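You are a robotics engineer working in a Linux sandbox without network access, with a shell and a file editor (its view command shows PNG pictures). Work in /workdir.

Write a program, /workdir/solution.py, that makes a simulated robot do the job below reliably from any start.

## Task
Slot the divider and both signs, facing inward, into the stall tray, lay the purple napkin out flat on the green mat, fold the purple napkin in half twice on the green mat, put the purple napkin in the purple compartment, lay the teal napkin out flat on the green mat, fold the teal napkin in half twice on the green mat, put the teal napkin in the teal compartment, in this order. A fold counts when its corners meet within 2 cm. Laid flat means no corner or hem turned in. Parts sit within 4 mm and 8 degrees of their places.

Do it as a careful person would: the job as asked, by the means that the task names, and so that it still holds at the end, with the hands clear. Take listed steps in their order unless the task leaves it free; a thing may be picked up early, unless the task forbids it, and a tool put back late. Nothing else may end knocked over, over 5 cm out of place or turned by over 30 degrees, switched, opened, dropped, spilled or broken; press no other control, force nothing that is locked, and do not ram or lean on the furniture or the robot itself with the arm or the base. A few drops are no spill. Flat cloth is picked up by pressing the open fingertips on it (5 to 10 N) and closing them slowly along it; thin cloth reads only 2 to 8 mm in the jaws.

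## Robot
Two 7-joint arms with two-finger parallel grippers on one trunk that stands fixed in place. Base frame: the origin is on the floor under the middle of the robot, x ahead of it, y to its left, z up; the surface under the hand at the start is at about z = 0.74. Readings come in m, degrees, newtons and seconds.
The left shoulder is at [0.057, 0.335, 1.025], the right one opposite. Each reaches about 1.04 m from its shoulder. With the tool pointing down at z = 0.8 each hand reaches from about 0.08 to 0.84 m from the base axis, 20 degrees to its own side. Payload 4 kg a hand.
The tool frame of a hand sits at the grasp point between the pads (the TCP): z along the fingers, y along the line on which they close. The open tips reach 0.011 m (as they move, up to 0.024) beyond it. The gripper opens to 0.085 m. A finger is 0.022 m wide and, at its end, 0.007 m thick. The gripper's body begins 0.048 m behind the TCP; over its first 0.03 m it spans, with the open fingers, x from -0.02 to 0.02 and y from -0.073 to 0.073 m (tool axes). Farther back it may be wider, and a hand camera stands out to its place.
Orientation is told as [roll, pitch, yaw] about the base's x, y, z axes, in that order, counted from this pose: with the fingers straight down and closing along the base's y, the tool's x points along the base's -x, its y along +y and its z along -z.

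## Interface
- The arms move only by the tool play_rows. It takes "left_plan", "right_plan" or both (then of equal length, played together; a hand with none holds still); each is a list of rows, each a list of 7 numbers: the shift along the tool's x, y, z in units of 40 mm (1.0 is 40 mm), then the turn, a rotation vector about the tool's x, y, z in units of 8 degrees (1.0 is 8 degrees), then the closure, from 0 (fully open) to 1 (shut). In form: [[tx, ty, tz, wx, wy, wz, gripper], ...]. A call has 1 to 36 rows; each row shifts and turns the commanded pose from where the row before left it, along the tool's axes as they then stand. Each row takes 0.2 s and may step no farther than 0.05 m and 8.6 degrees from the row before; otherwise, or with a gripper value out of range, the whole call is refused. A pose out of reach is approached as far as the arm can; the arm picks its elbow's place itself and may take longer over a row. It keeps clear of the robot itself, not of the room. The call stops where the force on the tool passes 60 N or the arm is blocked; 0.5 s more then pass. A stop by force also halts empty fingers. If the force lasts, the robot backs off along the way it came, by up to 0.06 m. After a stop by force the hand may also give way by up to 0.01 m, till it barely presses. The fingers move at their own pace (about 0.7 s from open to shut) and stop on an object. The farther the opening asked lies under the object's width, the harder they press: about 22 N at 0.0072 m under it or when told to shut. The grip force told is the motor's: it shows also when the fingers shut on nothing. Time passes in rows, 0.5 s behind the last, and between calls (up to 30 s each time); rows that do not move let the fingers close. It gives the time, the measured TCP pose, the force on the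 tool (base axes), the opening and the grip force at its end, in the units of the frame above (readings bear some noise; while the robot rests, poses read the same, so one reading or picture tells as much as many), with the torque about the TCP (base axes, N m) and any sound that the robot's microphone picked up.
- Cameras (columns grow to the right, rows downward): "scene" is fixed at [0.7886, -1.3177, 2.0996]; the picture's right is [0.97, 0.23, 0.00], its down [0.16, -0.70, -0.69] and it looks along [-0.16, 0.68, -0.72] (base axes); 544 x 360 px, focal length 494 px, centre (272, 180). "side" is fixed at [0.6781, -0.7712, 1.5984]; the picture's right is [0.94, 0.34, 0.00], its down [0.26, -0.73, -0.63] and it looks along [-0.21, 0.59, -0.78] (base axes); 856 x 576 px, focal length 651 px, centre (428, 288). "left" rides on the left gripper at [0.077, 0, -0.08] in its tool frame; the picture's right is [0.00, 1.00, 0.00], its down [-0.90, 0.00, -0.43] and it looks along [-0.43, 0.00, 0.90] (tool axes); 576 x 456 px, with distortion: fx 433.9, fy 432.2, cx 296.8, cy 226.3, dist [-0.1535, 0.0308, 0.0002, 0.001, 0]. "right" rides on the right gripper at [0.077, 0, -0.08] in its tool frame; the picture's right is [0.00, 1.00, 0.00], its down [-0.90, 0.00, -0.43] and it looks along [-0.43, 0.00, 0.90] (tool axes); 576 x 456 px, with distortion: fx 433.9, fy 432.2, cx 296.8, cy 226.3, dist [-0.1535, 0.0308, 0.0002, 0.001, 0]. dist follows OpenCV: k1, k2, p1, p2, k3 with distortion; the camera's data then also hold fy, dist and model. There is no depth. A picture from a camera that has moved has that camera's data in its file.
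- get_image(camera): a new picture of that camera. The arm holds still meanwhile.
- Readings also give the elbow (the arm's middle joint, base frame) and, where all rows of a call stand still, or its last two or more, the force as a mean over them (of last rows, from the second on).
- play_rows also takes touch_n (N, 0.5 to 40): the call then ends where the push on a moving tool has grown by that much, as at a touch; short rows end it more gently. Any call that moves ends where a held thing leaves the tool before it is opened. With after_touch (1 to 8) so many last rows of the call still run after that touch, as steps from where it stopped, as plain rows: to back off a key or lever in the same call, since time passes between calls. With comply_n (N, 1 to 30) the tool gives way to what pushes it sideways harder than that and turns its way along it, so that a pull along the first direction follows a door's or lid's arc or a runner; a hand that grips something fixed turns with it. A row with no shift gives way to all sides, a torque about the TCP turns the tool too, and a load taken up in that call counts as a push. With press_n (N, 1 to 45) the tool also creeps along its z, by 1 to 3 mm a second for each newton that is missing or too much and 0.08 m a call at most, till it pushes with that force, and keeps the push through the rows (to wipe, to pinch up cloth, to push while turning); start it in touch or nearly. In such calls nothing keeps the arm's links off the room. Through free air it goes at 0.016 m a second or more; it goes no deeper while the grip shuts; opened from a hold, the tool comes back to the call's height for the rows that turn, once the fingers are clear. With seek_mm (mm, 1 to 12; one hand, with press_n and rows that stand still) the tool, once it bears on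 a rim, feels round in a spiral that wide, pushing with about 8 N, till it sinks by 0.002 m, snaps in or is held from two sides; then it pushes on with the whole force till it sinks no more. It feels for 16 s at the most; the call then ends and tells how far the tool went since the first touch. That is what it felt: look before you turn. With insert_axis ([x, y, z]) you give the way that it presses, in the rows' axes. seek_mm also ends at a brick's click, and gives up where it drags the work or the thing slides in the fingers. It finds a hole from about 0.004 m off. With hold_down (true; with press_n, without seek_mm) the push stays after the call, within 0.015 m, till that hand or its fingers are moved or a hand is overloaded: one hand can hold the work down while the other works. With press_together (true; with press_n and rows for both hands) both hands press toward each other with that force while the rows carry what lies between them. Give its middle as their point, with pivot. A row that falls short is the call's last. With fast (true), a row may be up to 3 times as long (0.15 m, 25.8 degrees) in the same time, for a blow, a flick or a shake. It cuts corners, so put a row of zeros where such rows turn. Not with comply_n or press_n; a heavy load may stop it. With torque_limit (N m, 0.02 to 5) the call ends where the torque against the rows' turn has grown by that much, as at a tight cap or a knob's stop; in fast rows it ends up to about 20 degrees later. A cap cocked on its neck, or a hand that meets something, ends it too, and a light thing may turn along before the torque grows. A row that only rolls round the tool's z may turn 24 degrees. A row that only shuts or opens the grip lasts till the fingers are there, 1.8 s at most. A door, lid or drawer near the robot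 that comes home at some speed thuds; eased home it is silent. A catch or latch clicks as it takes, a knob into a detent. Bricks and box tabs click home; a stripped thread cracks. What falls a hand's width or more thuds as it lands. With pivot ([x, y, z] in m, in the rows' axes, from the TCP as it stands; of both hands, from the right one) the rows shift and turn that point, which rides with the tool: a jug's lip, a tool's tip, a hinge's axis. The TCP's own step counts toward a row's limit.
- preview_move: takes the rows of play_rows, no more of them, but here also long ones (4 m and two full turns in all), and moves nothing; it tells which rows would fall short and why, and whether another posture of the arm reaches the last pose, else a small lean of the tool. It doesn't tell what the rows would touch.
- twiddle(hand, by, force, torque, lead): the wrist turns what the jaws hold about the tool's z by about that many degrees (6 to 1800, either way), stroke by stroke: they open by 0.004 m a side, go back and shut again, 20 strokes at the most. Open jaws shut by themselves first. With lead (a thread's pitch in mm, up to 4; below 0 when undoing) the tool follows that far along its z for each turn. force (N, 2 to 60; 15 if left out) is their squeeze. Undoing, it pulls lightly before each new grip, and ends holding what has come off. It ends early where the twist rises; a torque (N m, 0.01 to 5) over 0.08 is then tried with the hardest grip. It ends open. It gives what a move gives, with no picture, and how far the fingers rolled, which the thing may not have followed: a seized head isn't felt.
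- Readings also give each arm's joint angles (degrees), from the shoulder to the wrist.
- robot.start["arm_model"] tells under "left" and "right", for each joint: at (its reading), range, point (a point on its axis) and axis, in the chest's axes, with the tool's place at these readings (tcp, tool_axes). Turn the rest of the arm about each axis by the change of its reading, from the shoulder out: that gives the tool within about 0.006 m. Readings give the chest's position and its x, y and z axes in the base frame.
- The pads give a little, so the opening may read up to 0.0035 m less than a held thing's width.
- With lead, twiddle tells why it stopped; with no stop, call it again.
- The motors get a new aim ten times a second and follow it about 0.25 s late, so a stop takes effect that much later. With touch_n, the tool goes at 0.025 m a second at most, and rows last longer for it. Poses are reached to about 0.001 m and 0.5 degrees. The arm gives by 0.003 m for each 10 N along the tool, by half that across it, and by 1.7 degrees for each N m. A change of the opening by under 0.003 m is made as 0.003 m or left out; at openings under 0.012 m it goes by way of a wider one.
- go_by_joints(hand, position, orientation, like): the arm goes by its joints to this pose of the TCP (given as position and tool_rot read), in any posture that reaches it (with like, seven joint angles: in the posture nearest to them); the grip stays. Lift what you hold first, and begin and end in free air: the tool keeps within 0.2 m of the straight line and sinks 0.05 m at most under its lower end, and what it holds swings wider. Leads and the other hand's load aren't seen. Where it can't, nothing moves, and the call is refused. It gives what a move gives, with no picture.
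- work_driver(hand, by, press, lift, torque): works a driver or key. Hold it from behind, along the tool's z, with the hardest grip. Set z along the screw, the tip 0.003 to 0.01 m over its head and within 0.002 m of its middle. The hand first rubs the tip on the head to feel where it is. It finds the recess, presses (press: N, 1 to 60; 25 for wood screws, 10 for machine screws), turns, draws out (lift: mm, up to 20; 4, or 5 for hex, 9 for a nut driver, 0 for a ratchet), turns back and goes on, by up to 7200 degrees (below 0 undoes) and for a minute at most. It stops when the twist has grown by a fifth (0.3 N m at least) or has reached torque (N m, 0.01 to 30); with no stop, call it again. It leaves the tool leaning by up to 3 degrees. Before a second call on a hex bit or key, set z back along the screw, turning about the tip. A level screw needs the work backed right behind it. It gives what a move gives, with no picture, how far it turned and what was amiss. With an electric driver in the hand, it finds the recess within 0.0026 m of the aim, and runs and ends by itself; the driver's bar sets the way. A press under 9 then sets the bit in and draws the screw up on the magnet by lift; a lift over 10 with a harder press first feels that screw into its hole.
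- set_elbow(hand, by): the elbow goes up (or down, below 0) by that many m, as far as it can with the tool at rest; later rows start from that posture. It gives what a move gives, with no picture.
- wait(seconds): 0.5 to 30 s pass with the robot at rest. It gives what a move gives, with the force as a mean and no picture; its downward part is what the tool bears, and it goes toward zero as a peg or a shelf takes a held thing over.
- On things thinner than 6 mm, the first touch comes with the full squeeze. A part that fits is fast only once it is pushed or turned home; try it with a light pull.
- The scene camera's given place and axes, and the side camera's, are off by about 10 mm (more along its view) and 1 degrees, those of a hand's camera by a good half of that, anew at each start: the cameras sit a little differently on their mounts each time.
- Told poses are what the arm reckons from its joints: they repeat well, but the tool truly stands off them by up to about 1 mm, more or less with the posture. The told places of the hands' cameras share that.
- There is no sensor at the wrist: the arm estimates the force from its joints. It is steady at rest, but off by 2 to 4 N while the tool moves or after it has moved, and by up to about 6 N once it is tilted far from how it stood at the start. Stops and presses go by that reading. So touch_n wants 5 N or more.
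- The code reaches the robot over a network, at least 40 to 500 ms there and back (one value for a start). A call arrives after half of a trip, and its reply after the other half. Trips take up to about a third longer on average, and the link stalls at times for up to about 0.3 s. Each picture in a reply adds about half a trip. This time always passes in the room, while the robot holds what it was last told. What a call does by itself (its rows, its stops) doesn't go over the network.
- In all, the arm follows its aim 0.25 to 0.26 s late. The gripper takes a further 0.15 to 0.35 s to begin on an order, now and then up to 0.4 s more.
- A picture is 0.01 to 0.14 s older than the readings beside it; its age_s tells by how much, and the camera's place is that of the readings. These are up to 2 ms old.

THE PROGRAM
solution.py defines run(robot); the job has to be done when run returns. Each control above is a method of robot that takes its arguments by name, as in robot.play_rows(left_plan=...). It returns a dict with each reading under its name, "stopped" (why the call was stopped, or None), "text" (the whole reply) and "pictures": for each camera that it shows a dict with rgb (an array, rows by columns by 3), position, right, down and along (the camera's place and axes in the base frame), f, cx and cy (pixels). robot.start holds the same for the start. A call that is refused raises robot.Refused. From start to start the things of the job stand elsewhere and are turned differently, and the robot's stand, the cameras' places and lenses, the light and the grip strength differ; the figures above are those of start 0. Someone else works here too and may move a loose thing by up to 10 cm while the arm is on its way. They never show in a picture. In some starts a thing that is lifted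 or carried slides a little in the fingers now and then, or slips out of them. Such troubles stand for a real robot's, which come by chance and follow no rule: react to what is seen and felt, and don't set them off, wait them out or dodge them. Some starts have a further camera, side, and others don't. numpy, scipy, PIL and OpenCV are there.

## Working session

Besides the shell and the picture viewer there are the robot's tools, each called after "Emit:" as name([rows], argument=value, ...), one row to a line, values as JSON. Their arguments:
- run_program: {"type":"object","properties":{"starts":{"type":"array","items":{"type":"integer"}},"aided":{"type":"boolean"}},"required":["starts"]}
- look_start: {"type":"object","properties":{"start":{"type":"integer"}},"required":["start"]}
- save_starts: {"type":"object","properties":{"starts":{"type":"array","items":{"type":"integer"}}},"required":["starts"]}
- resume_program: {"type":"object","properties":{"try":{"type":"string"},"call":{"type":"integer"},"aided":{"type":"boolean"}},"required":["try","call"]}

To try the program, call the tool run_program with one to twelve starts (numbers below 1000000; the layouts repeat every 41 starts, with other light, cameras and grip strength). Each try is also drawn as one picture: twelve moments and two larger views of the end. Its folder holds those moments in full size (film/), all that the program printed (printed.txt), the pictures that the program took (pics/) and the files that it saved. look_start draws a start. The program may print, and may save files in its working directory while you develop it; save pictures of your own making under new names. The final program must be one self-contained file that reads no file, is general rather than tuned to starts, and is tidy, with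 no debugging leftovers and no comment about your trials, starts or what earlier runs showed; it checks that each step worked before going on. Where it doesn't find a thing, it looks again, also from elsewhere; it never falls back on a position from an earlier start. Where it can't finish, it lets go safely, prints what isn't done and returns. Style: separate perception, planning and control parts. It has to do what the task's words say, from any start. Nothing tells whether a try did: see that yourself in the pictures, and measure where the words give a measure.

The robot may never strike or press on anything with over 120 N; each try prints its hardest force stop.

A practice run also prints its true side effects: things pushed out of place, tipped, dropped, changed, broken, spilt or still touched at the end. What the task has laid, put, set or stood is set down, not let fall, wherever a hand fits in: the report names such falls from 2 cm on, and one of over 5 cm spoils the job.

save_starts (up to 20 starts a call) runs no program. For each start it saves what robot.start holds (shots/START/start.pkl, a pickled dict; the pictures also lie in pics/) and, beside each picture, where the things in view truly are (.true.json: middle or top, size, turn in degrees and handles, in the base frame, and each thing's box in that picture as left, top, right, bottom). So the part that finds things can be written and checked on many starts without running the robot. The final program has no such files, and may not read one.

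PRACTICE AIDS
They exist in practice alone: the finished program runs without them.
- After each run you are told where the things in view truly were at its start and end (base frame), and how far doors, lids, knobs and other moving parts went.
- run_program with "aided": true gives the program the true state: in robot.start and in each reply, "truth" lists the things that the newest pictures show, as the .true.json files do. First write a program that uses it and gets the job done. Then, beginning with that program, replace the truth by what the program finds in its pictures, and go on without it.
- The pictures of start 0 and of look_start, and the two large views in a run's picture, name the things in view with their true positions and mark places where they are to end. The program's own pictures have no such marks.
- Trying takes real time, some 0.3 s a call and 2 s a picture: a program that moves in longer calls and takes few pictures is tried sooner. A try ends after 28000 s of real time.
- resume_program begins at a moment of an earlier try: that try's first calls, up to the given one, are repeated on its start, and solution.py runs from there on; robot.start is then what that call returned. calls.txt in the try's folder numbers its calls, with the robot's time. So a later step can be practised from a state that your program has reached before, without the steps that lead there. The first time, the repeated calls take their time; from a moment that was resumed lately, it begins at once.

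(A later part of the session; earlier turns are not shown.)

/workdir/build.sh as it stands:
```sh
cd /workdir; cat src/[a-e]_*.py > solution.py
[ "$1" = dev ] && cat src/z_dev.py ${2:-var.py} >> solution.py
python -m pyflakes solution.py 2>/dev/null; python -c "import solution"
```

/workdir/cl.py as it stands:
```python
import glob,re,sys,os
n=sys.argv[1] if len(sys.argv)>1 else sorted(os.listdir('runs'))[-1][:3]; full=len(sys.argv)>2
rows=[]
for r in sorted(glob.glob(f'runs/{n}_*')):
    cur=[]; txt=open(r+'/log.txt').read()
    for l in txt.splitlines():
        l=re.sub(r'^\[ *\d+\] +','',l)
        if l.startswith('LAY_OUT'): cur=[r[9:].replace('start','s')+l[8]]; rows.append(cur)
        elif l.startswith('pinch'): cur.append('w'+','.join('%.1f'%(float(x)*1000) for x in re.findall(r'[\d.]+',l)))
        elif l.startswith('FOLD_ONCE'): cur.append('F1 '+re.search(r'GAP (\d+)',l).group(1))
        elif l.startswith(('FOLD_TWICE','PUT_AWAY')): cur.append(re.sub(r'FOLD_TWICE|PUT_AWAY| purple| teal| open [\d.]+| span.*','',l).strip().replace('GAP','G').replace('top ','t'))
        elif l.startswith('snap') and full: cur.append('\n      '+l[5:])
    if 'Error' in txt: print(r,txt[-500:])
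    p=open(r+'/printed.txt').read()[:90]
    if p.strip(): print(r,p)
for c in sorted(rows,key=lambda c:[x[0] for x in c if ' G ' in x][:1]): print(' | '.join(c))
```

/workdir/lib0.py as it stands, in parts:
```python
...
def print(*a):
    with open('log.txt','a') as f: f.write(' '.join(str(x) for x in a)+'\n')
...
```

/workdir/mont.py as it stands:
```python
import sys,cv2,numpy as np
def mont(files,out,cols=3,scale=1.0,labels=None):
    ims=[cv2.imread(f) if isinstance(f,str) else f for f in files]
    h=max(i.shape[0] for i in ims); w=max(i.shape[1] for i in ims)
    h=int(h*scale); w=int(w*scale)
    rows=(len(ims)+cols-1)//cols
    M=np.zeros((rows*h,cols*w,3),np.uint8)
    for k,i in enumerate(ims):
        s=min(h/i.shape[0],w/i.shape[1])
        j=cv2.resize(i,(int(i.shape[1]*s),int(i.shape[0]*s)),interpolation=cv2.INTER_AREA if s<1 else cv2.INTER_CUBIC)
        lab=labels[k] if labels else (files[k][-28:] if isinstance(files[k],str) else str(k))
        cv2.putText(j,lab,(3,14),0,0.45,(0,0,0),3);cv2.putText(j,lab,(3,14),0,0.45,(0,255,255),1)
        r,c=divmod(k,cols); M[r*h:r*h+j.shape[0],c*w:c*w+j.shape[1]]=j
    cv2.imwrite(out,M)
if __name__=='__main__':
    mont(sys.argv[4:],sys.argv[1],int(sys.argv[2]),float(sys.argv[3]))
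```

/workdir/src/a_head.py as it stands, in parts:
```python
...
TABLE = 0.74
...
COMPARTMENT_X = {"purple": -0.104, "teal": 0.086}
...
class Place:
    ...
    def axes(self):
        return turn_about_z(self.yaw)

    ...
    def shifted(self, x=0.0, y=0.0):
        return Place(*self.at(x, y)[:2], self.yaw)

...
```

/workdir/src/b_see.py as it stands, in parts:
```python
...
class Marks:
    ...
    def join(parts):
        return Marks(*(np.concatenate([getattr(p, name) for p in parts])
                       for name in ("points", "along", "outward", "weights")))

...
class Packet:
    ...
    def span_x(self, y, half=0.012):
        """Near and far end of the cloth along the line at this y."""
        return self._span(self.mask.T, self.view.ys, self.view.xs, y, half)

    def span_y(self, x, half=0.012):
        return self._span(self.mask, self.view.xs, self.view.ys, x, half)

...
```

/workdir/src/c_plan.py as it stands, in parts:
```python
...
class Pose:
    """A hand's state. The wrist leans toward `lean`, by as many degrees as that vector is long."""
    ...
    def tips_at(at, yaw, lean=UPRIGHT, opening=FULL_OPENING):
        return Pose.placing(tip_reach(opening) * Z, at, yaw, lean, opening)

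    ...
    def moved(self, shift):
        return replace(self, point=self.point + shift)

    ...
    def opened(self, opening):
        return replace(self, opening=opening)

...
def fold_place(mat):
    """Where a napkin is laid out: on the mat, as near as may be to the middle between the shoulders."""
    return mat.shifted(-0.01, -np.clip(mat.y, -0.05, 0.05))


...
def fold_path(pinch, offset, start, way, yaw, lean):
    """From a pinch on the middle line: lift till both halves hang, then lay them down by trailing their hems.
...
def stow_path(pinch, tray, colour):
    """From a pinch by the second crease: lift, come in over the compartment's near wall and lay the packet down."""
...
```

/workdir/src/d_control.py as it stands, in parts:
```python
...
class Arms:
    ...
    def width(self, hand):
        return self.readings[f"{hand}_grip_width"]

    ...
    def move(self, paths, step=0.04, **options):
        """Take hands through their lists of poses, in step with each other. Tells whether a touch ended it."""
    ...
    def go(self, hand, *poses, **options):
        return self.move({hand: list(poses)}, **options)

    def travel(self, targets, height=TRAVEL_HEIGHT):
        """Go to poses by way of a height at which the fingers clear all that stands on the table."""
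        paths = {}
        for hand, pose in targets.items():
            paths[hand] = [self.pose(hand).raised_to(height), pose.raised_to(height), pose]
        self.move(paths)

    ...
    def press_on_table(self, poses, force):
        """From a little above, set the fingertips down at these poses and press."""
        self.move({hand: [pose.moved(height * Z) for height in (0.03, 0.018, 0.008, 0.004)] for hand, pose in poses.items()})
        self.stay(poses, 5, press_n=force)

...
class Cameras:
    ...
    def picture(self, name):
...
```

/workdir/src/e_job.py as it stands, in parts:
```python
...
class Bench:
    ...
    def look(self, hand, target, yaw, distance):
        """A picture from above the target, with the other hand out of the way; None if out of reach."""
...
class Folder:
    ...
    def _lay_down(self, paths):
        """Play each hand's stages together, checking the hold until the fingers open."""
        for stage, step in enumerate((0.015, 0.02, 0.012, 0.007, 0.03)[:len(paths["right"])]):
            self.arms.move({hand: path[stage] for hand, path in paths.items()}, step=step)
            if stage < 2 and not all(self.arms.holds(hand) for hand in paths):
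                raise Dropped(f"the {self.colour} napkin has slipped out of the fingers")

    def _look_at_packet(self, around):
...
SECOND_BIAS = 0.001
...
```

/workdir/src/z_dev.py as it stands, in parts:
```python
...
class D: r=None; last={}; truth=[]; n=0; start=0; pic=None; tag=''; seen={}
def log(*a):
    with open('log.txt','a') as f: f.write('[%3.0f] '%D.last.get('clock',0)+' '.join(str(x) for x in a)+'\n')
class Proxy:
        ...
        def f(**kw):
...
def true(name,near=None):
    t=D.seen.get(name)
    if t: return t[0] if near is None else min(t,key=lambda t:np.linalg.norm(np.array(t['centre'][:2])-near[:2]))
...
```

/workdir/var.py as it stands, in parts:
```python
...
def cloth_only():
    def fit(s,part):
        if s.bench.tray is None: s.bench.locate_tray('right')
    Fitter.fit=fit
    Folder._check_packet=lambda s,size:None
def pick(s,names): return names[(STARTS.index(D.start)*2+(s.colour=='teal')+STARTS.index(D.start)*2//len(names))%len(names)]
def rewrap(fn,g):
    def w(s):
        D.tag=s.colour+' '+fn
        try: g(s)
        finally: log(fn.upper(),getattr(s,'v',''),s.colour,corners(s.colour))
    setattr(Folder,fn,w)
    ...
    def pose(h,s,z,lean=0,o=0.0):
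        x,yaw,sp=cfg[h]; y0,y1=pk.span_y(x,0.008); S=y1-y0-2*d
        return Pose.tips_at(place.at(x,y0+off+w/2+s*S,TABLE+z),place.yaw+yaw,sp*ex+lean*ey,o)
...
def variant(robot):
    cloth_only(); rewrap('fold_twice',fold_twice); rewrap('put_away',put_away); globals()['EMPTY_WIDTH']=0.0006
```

```bash
cd /workdir; python cl.py 028 full | cut -c1-200; for s in 1 3 5 18 6; do grep -h -E "stop|REACH" runs/028_start$s/log.txt | head -4; done; tail -5 runs/028_start1/calls.txt | cut -c1-300
```

```text
runs/028_start1 Stopped: the left hand does not get to where it is sent. Not done: fold the purple napkin 
runs/028_start15 Stopped: the left hand does not get to where it is sent. Not done: fold the purple napkin 
runs/028_start18 Stopped: the right hand does not get to where it is sent. Not done: fold the purple napkin
runs/028_start2 Stopped: the left hand does not get to where it is sent. Not done: fold the purple napkin 
runs/028_start3 Stopped: the right hand does not get to where it is sent. Not done: fold the teal napkin i
runs/028_start37 Stopped: the right hand does not get to where it is sent. Not done: fold the purple napkin
runs/028_start5 Stopped: the left hand does not get to where it is sent. Not done: fold the purple napkin 
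runs/028_start6 Stopped: the left hand does not get to where it is sent. Not done: lay the teal napkin out
runs/028_start7 Stopped: the left hand does not get to where it is sent. Not done: fold the purple napkin 
runs/028_start8 Stopped: the left hand does not get to where it is sent. Not done: fold the teal napkin in
s6t
s1p | w2.0,2.0 | F1 2 | w2.0,2.0 | 
      pinched 065 (-6,259,1) (4,13,2) (2,13,0) (-6,258,0) | 
      raised 067 (-5,260,1) (0,58,36) (-2,58,34) (-4,259,0) | a (-1,21,1) (2,-19,31) (1,-20,29) (-1,19,0) t47 G 50
s13p | w1.6,2.0 | F1 1 | w1.6,2.0 | 
      pinched 064 (-1,264,1) (2,15,11) (2,15,0) (-2,263,0) | 
      raised 066 (-2,264,1) (-2,55,49) (-1,55,38) (-2,264,0) | 
      laid 068 (-1,266,1) (1,242,17) (1,235,6) (-3,264,0) | a (-1,11,1) (3,-1,2) (0,-21,10) (-3,10,0) t14 G 34 | w2.0 | a (-4,11,5) (4,-1,7) (1,-21,14) (-1,12,5) t25 G 35
s13t | w2.0,1.6 | F1 4 | w1.6,1.6 | 
      pinched 130 (6,258,1) (3,9,8) (3,9,0) (2,258,0) | 
      raised 132 (5,258,1) (-1,49,46) (-2,49,38) (2,257,0) | 
      laid 134 (7,262,1) (2,234,14) (1,230,7) (3,259,0) | b (3,15,1) (0,-7,6) (-1,-19,9) (0,12,0) t16 G 35 | w2.0 | a (-1,14,6) (2,-6,10) (1,-19,14) (-2,12,5) t26 G 34
s37p | w1.9,1.9 | F1 2 | w1.9,1.6 | 
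      pinched 065 (-11,257,1) (2,6,4) (4,7,0) (-11,256,0) | 
      raised 067 (-8,260,1) (-3,53,40) (-1,53,36) (-8,259,0) | b (-2,19,1) (2,-17,17) (4,-18,14) (-4,16,0) t32 G 40
s4p | w1.9,1.5 | F1 2 | w1.5,1.5 | 
      pinched 065 (3,256,0) (5,11,1) (3,11,0) (4,257,0) | 
      raised 067 (2,256,1) (0,49,38) (-2,49,37) (3,255,0) | 
      laid 069 (4,260,1) (1,230,7) (0,230,6) (4,258,0) | b (0,14,1) (0,-9,9) (-1,-16,11) (0,12,0) t15 G 31 | w1.9 | a (-1,16,6) (1,-14,15) (-1,-16,13) (1,15,5) t25 G 33
s2p | w2.0,2.0 | F1 4 | w1.6,2.3 | 
      pinched 069 (-4,253,1) (5,20,1) (6,19,0) (-7,251,0) | 
      raised 071 (-1,253,1) (2,60,32) (3,57,31) (-4,251,0) | 
      laid 073 (0,255,1) (4,215,7) (4,212,7) (-5,251,0) | c (0,22,1) (2,-20,9) (1,-21,9) (-5,17,0) t21 G 44
s4t | w1.9,1.5 | F1 5 | w1.9,2.8 | 
      pinched 134 (1,258,1) (9,24,2) (6,21,0) (0,257,0) | 
      raised 136 (-1,257,1) (5,56,32) (6,41,18) (-2,256,0) | 
      laid 138 (0,260,1) (6,216,8) (8,207,20) (-2,257,0) | c (-3,21,1) (5,-19,8) (4,-20,9) (-5,17,0) t18 G 43 | w1.9 | a (-9,16,6) (8,-18,14) (6,-17,8) (-5,20,5) t33 G 42
s7p | w1.7,1.9 | F1 2 | w1.9,2.4 | 
      pinched 066 (-11,252,1) (6,18,1) (6,18,0) (-8,252,0) | 
      raised 068 (-7,255,1) (1,63,30) (2,63,29) (-4,254,0) | 
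      laid 070 (-6,256,1) (3,215,7) (3,214,6) (-5,254,0) | c (-6,23,1) (6,-21,13) (5,-24,13) (-4,22,0) t20 G 51
s15p | w1.6,2.0 | F1 4 | w1.6,1.2 | 
      pinched 065 (-11,260,1) (6,14,0) (7,16,0) (-4,264,0) | 
      raised 067 (-7,267,1) (2,58,24) (7,22,8) (-2,268,0) | 
      laid 069 (-5,272,1) (3,212,9) (2,219,16) (-2,270,0) | d (-3,34,1) (3,-30,13) (0,-34,21) (-1,30,0) t26 G 70
s5p | w1.6,1.6 | F1 4 | w1.6,2.0 | 
      pinched 065 (-5,264,1) (3,16,1) (6,19,0) (-4,263,0) | 
      raised 067 (-6,267,1) (1,60,23) (16,24,6) (-6,266,0) | d (-13,57,0) (-4,-27,37) (31,-87,0) (-14,55,0) t57 G 151
s3p | w2.0,1.5 | F1 2 | w2.0 | 
      pinched 063 (-2,259,0) (23,4,16) (23,-4,24) (-1,259,0) | 
      raised 065 (0,259,1) (17,43,49) (18,34,57) (0,260,0) | 
      laid 067 (0,262,1) (16,227,22) (14,229,34) (1,261,0) | e (-9,12,1) (12,-13,19) (6,-10,26) (-9,10,0) t32 G 38 | w1.5 | a (-9,8,6) (14,-4,22) (1,-10,23) (-7,7,5) t37 G 31
s8p | w1.4,1.4 | F1 3 | w2.2 | 
      pinched 063 (-8,259,0) (20,25,30) (17,-4,0) (-9,258,0) | 
      raised 065 (-6,263,1) (29,76,48) (14,28,33) (-8,260,0) | 
      laid 067 (-4,267,1) (17,243,13) (16,202,18) (-7,263,0) | e (-8,21,1) (12,-1,1) (7,-36,28) (-11,17,0) t29 G 65 | w2.2 | a (-10,20,6) (10,-1,6) (10,-32,38) (-11,13,5) t38 G 65
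s18p | w1.6,1.6 | F1 3 | w2.0,2.4 | 
      pinched 067 (5,252,1) (4,16,14) (3,16,0) (2,250,0) | 
      raised 069 (5,254,1) (-2,50,42) (-3,49,28) (3,251,0) | f (4,45,1) (-1,-39,66) (-3,-48,54) (1,42,0) t66 G 107
s3t | w1.5,2.0 | F1 1 | w2.0,2.0 | 
      pinched 127 (-6,249,1) (6,13,12) (5,13,1) (-4,250,0) | 
      raised 129 (-4,252,1) (2,53,42) (1,53,31) (-2,251,0) | 
      laid 131 (-3,254,1) (5,215,16) (4,210,7) (-2,252,0) | f (-3,19,1) (4,-15,17) (1,-20,18) (-2,16,0) t23 G 43
s6p | w2.1,1.6 | F1 4 | w2.1,2.1 | 
      pinched 066 (-1,251,1) (7,15,9) (5,15,3) (-5,249,0) | 
      raised 068 (4,257,1) (1,54,38) (0,54,31) (-1,253,0) | 
      laid 070 (6,263,1) (2,214,14) (1,211,8) (-1,257,0) | f (4,24,1) (0,-17,9) (-2,-23,8) (-2,17,0) t16 G 49 | w2.1 | a (-2,23,6) (4,-17,15) (2,-26,14) (-4,19,5) t24 G 50
s8t | w1.4,1.4 | F1 2 | w4.7,1.4 | 
      pinched 127 (-1,255,1) (8,13,6) (4,13,0) (-1,254,0) | 
      raised 129 (4,258,1) (3,55,36) (-1,53,28) (2,256,0) | f (1,36,1) (0,-33,38) (-2,-38,32) (0,34,0) t53 G 81
[165]    REACH 68 ['fold_twice', 'w', 'run']
[174]    REACH 73 ['travel', 'rest', 'let_go']
[291]    REACH 132 ['fold_twice', 'w', 'run']
[293]    REACH 133 ['travel', 'rest', 'let_go']
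[150]    REACH 68 ['fold_twice', 'w', 'run']
[172]    REACH 75 ['travel', 'rest', 'let_go']
[110]    REACH 56 ['_lay_down', 'fold_once', 'w']
[142]    REACH 70 ['fold_twice', 'w', 'run']
[160]    REACH 76 ['travel', 'rest', 'let_go']
[153]    REACH 71 ['fold_twice', 'w', 'run']
[193]    REACH 89 ['travel', 'look', 'locate']
69 166.9 s play_rows
70 168.6 s play_rows
71 170.7 s play_rows
72 172.2 s play_rows
73 174.3 s play_rows
```

```bash
cd /workdir; python - <<'E'
import glob
from mont import mont
fs=[]
for s,ns in ((13,(64,66,68)),(4,(65,67,69)),(13,(130,132,134))):
    al=sorted(glob.glob(f'runs/028_start{s}/*.png'))
    for n in ns: fs+=[f for f in al if f.split('/')[-1].startswith('%03d'%n)]
    fs+=[[f for f in al if 'look_at_packet' in f and int(f.split('/')[-1][:3])>ns[-1]][0]]
mont(fs,'v/a.png',4,0.8)
E
grep -h -i -o "out of reach.\{0,200\}" runs/028_start1/*.txt | head -3; ls runs/028_start1 | grep -v -E "pkl|png"
```

```text
calls.txt
film
log.txt
pics
printed.txt
solution.py
```

View /workdir/v/a.png

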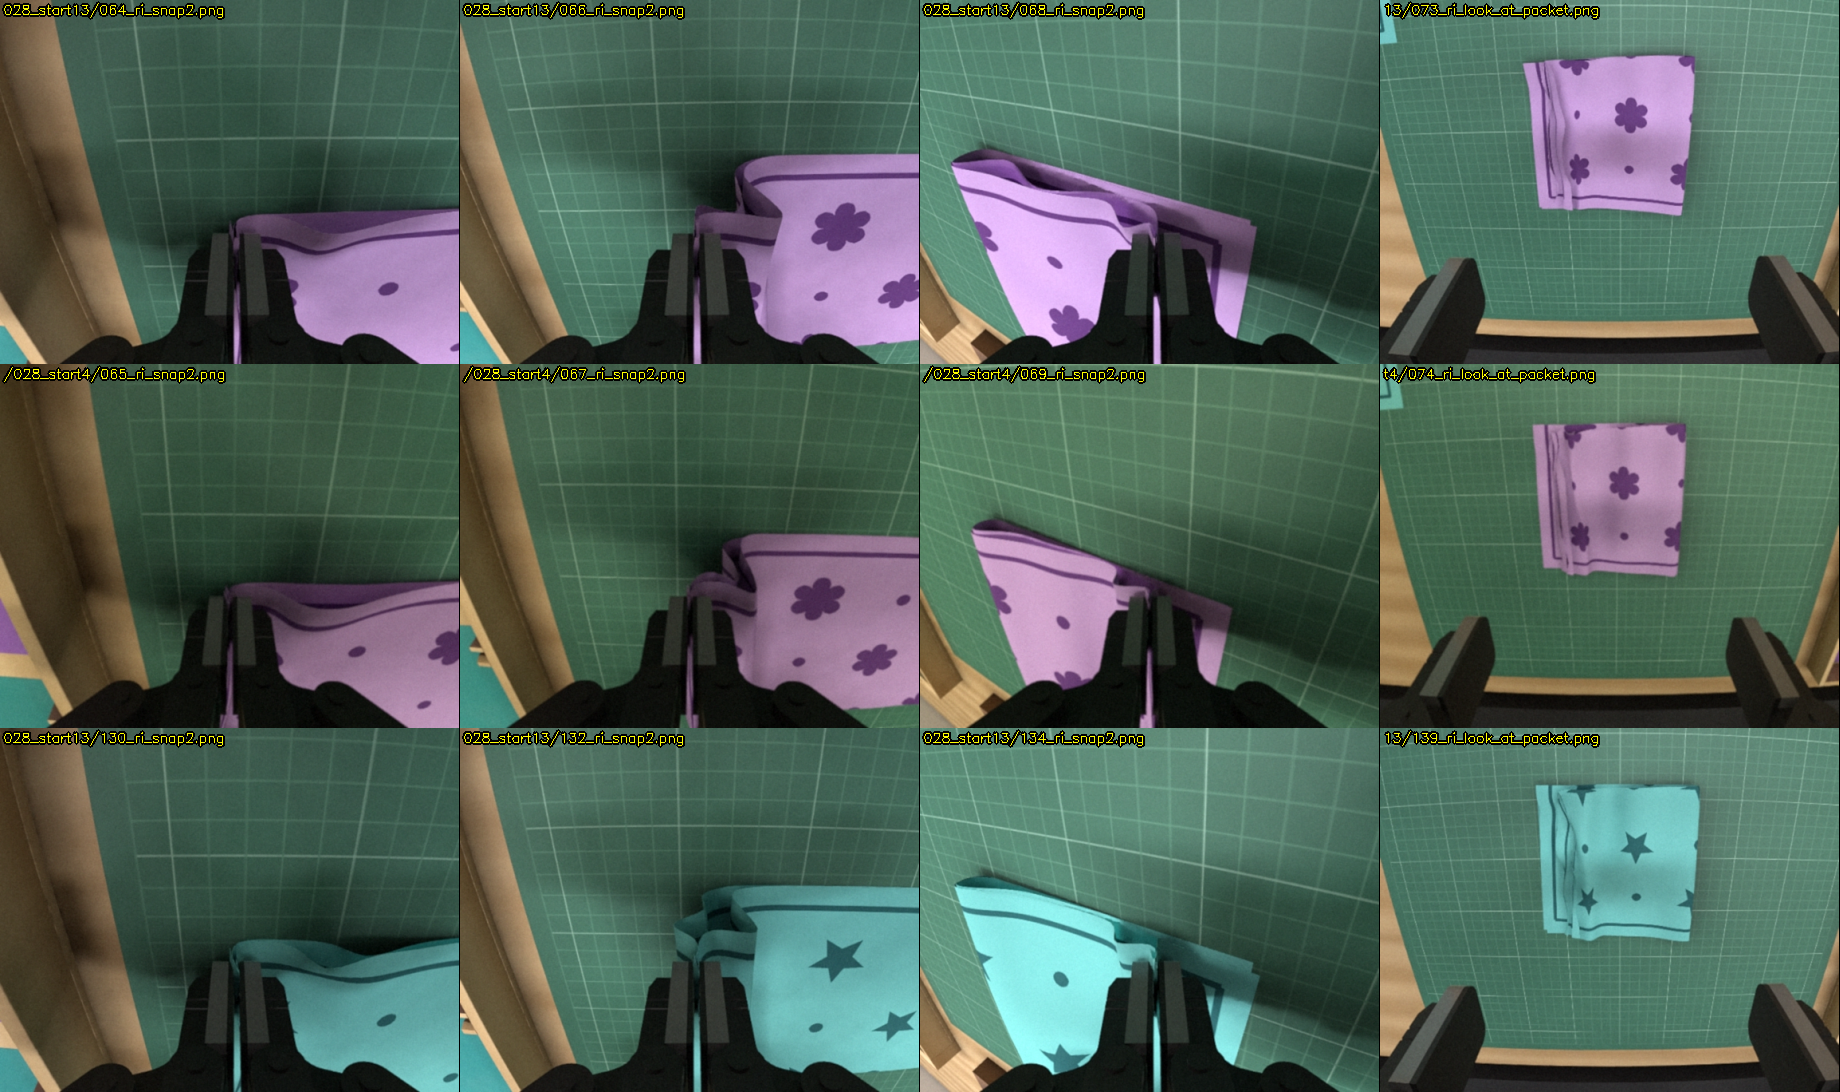

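```bash
cd /workdir; python - <<'E'
import glob,cv2
from mont import mont
fs=[]
for f in ('13/073','4/074','13/139','6/075','4/143'):
    g=glob.glob(f'runs/028_start{f}*.png')
    if g: fs.append(cv2.resize(cv2.imread(g[0])[55:295,150:420],None,fx=2.4,fy=2.4,interpolation=cv2.INTER_CUBIC)); print(g)
mont(fs,'v/a.png',3,1,labels=list('abcde'))
E
ls runs/028_start1/film
```

```text
['runs/028_start13/073_ri_look_at_packet.png']
['runs/028_start4/074_ri_look_at_packet.png']
['runs/028_start13/139_ri_look_at_packet.png']
['runs/028_start4/143_ri_look_at_packet.png']
00_0s.png
01_12s.png
02_25s.png
03_49s.png
04_60s.png
05_68s.png
06_79s.png
07_94s.png
08_113s.png
09_145s.png
10_165s.png
11_175s.png
```

View /workdir/v/a.png

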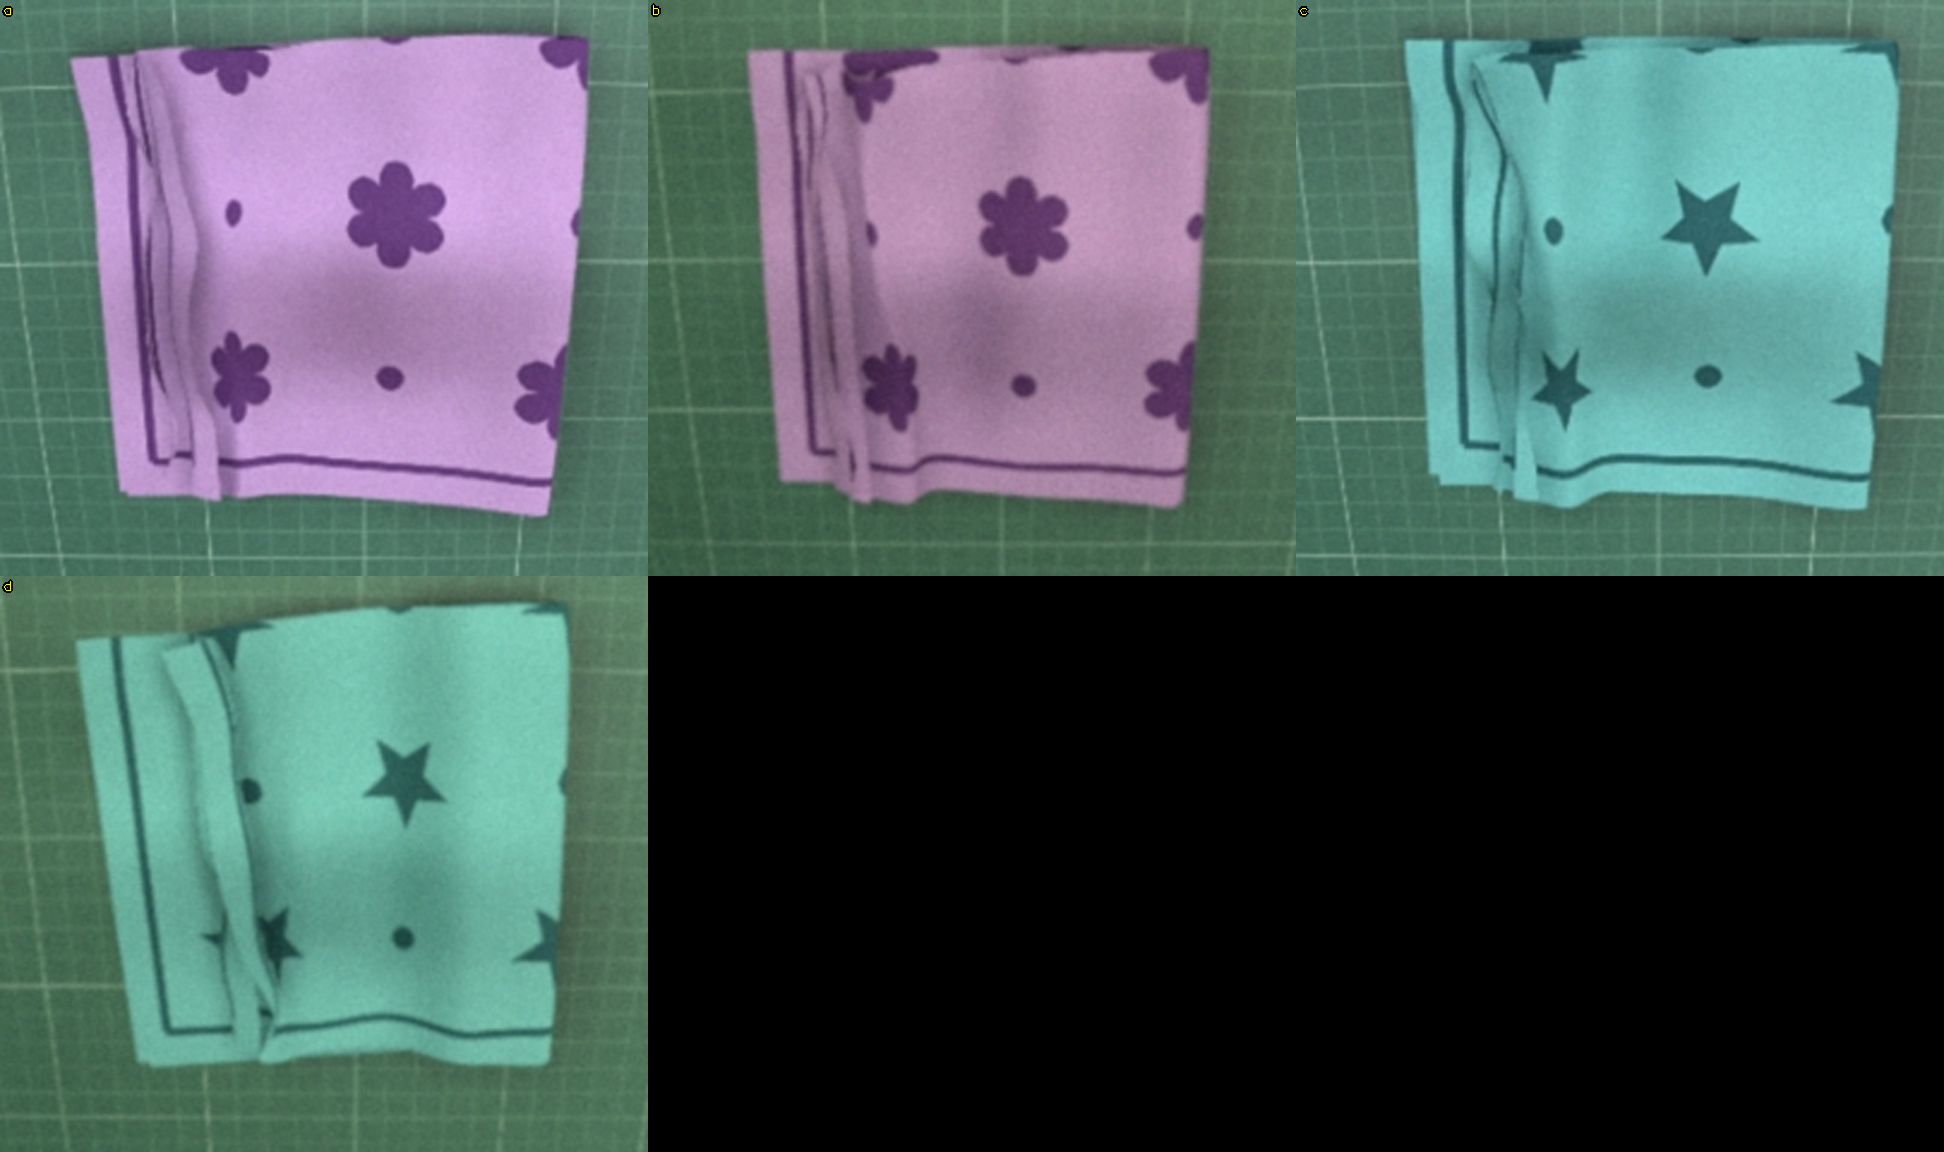

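```bash
cd /workdir
sed -n '/def put_away/,/^def variant/p' v26.py
```

```text
def put_away(self):
    v=self.v=pick2(self,'abc','BEF'); bench,arms=self.bench,self.arms
    place = self.packet.place; x = self.packet.span_x(0.03)[0] + 0.063; edge=self.packet.span_y(x)[0]
    w={'a':.04,'b':.048,'c':.057}[v]
    pinch = Pose.tips_at(place.at(x, edge-0.008+w/2), place.yaw + 180, opening=w)
    arms.travel({"right": pinch.moved(0.04 * Z)}); arms.press_on_table({"right": pinch}, 10)
    if v=='b':
        h=arms.pose('right'); ws=list(np.arange(w-0.006,0.003,-0.006))+[0]*5; lag=[w]+ws
        arms.go('right',h,h,*[h.opened(a).moved(place.axes[:,1]*(w-b)/2) for a,b in zip(ws,lag)],press_n=10); log('   pinch',[arms.width('right')])
        pinch=pinch.moved(place.axes[:,1]*w/2)
    else: arms.pinch(['right'],10,0.085)
    self._lay_down({"right": stow_path(pinch, bench.tray, self.colour)})
    bench.look("right", bench.tray.at(COMPARTMENT_X[self.colour]), 180.0, 0.3)
def variant(robot):
```

```bash
cd /workdir; cat >> vc.py <<'E'
def snap2(s,what,cam,ref):
    s.cameras.picture(cam); t=true(s.colour+' napkin')
    if t:
        k=(np.array(t['own_corners'])-ref)@s.packet.place.axes*1000
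        log('  snap',what,D.pic[:3],' '.join('(%d,%d,%d)'%tuple(np.round(p)) for p in k))
def put_away_b(self,w=0.048):
    bench,arms=self.bench,self.arms; self.v='b'
    place = self.packet.place; x = self.packet.span_x(0.03)[0] + 0.063; edge=self.packet.span_y(x)[0]
    pinch = Pose.tips_at(place.at(x, edge-0.008+w/2), place.yaw + 180, opening=w)
    arms.travel({"right": pinch.moved(0.04 * Z)}); arms.press_on_table({"right": pinch}, 10)
    h=arms.pose('right'); ws=list(np.arange(w-0.006,0.003,-0.006))+[0]*5; lag=[w]+ws
    arms.go('right',h,h,*[h.opened(a).moved(place.axes[:,1]*(w-b)/2) for a,b in zip(ws,lag)],press_n=10); log('   pinch',[arms.width('right')])
    pinch=pinch.moved(place.axes[:,1]*w/2)
    self._lay_down({"right": stow_path(pinch, bench.tray, self.colour)})
    bench.look("right", bench.tray.at(COMPARTMENT_X[self.colour]), 180.0, 0.3)
def splayed(p,v): return Pose.tips_at(p.tips,p.yaw,p.lean+v,p.opening)
E
cat > v29.py <<'E'
STARTS=[1,2,3,4,5,6,7,8,13,15,18,37]
def fold_twice(self):
    v=self.v=pick(self,'ABCD'); f=12
    pk=self.packet; place, mat, arms = pk.place, self.bench.mat, self.arms
    near,far=pk.span_x(0.0); ex,ey=place.axes[:,0],place.axes[:,1]
    cfg={'left':(near+0.018,0.0,-7),'right':(far-0.022,180.0,7)}; H=list(cfg)
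    ys={'left':np.mean(pk.span_y(near+0.014,0.008))+SECOND_BIAS,'right':np.mean(pk.span_y(far-0.03,0.008))+SECOND_BIAS}
    W={'A':(.057,.057),'B':(.057,.057),'C':(.030,.030),'D':(.030,.057)}[v]; W=dict(zip(H,W))
    def at(h,z=0.0,o=None):
        x,yaw,sp=cfg[h]; return Pose.tips_at(place.at(x,ys[h],TABLE+z),place.yaw+yaw,sp*ex,W[h] if o is None else o)
    for h in H[::-1]: arms.travel({h:at(h,0.12).moved(ex*0.04*np.sign(cfg[h][2]))})
    arms.move({h:[at(h,0.05)] for h in H})
    ref=place.at(near,ys['left'])
    if v=='D':
        arms.press_on_table({'right':at('right')},f); p=arms.pose('right'); arms.go('right',p,p,*[p.opened(0.042)]*3,press_n=f)
        arms.press_on_table({'left':at('left')},f); snap2(self,'seed','left',ref)
    else: arms.press_on_table({h:at(h) for h in H},f)
    P={h:arms.pose(h) for h in H}
    lead=3 if v=='B' else 0
    arms.move({'left':[P['left']]*(2+lead)+[P['left'].opened(0.0)]*4,'right':[P['right']]*2+[P['right'].opened(0.042)]*lead+[P['right'].opened(0.0)]*4},press_n=f)
    log('   pinch',[arms.width(h) for h in H])
    snap2(self,'pinched','left',ref)
    goal=fold_place(mat); wm=np.mean(list(W.values())); paths={}
    for h in H:
        x,yaw,sp=cfg[h]; mid=(near+far)/2
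        path=fold_path(splayed(at(h,0,wm),-sp*ex),(x-mid)*ex+(ys[h]-ys['left'])*ey,goal.at(0.03,0.12),-ey,place.yaw+yaw,22)
        paths[h]=[[splayed(p,sp*ex) for p in st] for st in path]
    for stage, step in enumerate((0.015, 0.02, 0.012, 0.007, 0.03)):
        arms.move({hand: path[stage] for hand, path in paths.items()}, step=step)
        if stage==1: snap2(self,'hang','left',arms.pose('left').tips-0.018*ex)
    arms.go('left',arms.pose('left').moved([-0.04,0.2,0.05]))
    self._look_at_packet(goal.shifted(0.03,-0.06))
def variant(robot):
    cloth_only(); rewrap('fold_twice',fold_twice); rewrap('put_away',put_away_b); globals()['EMPTY_WIDTH']=0.0006
E
cat vc.py v29.py > var.py; ./build.sh dev
```

```text
(no output)
```

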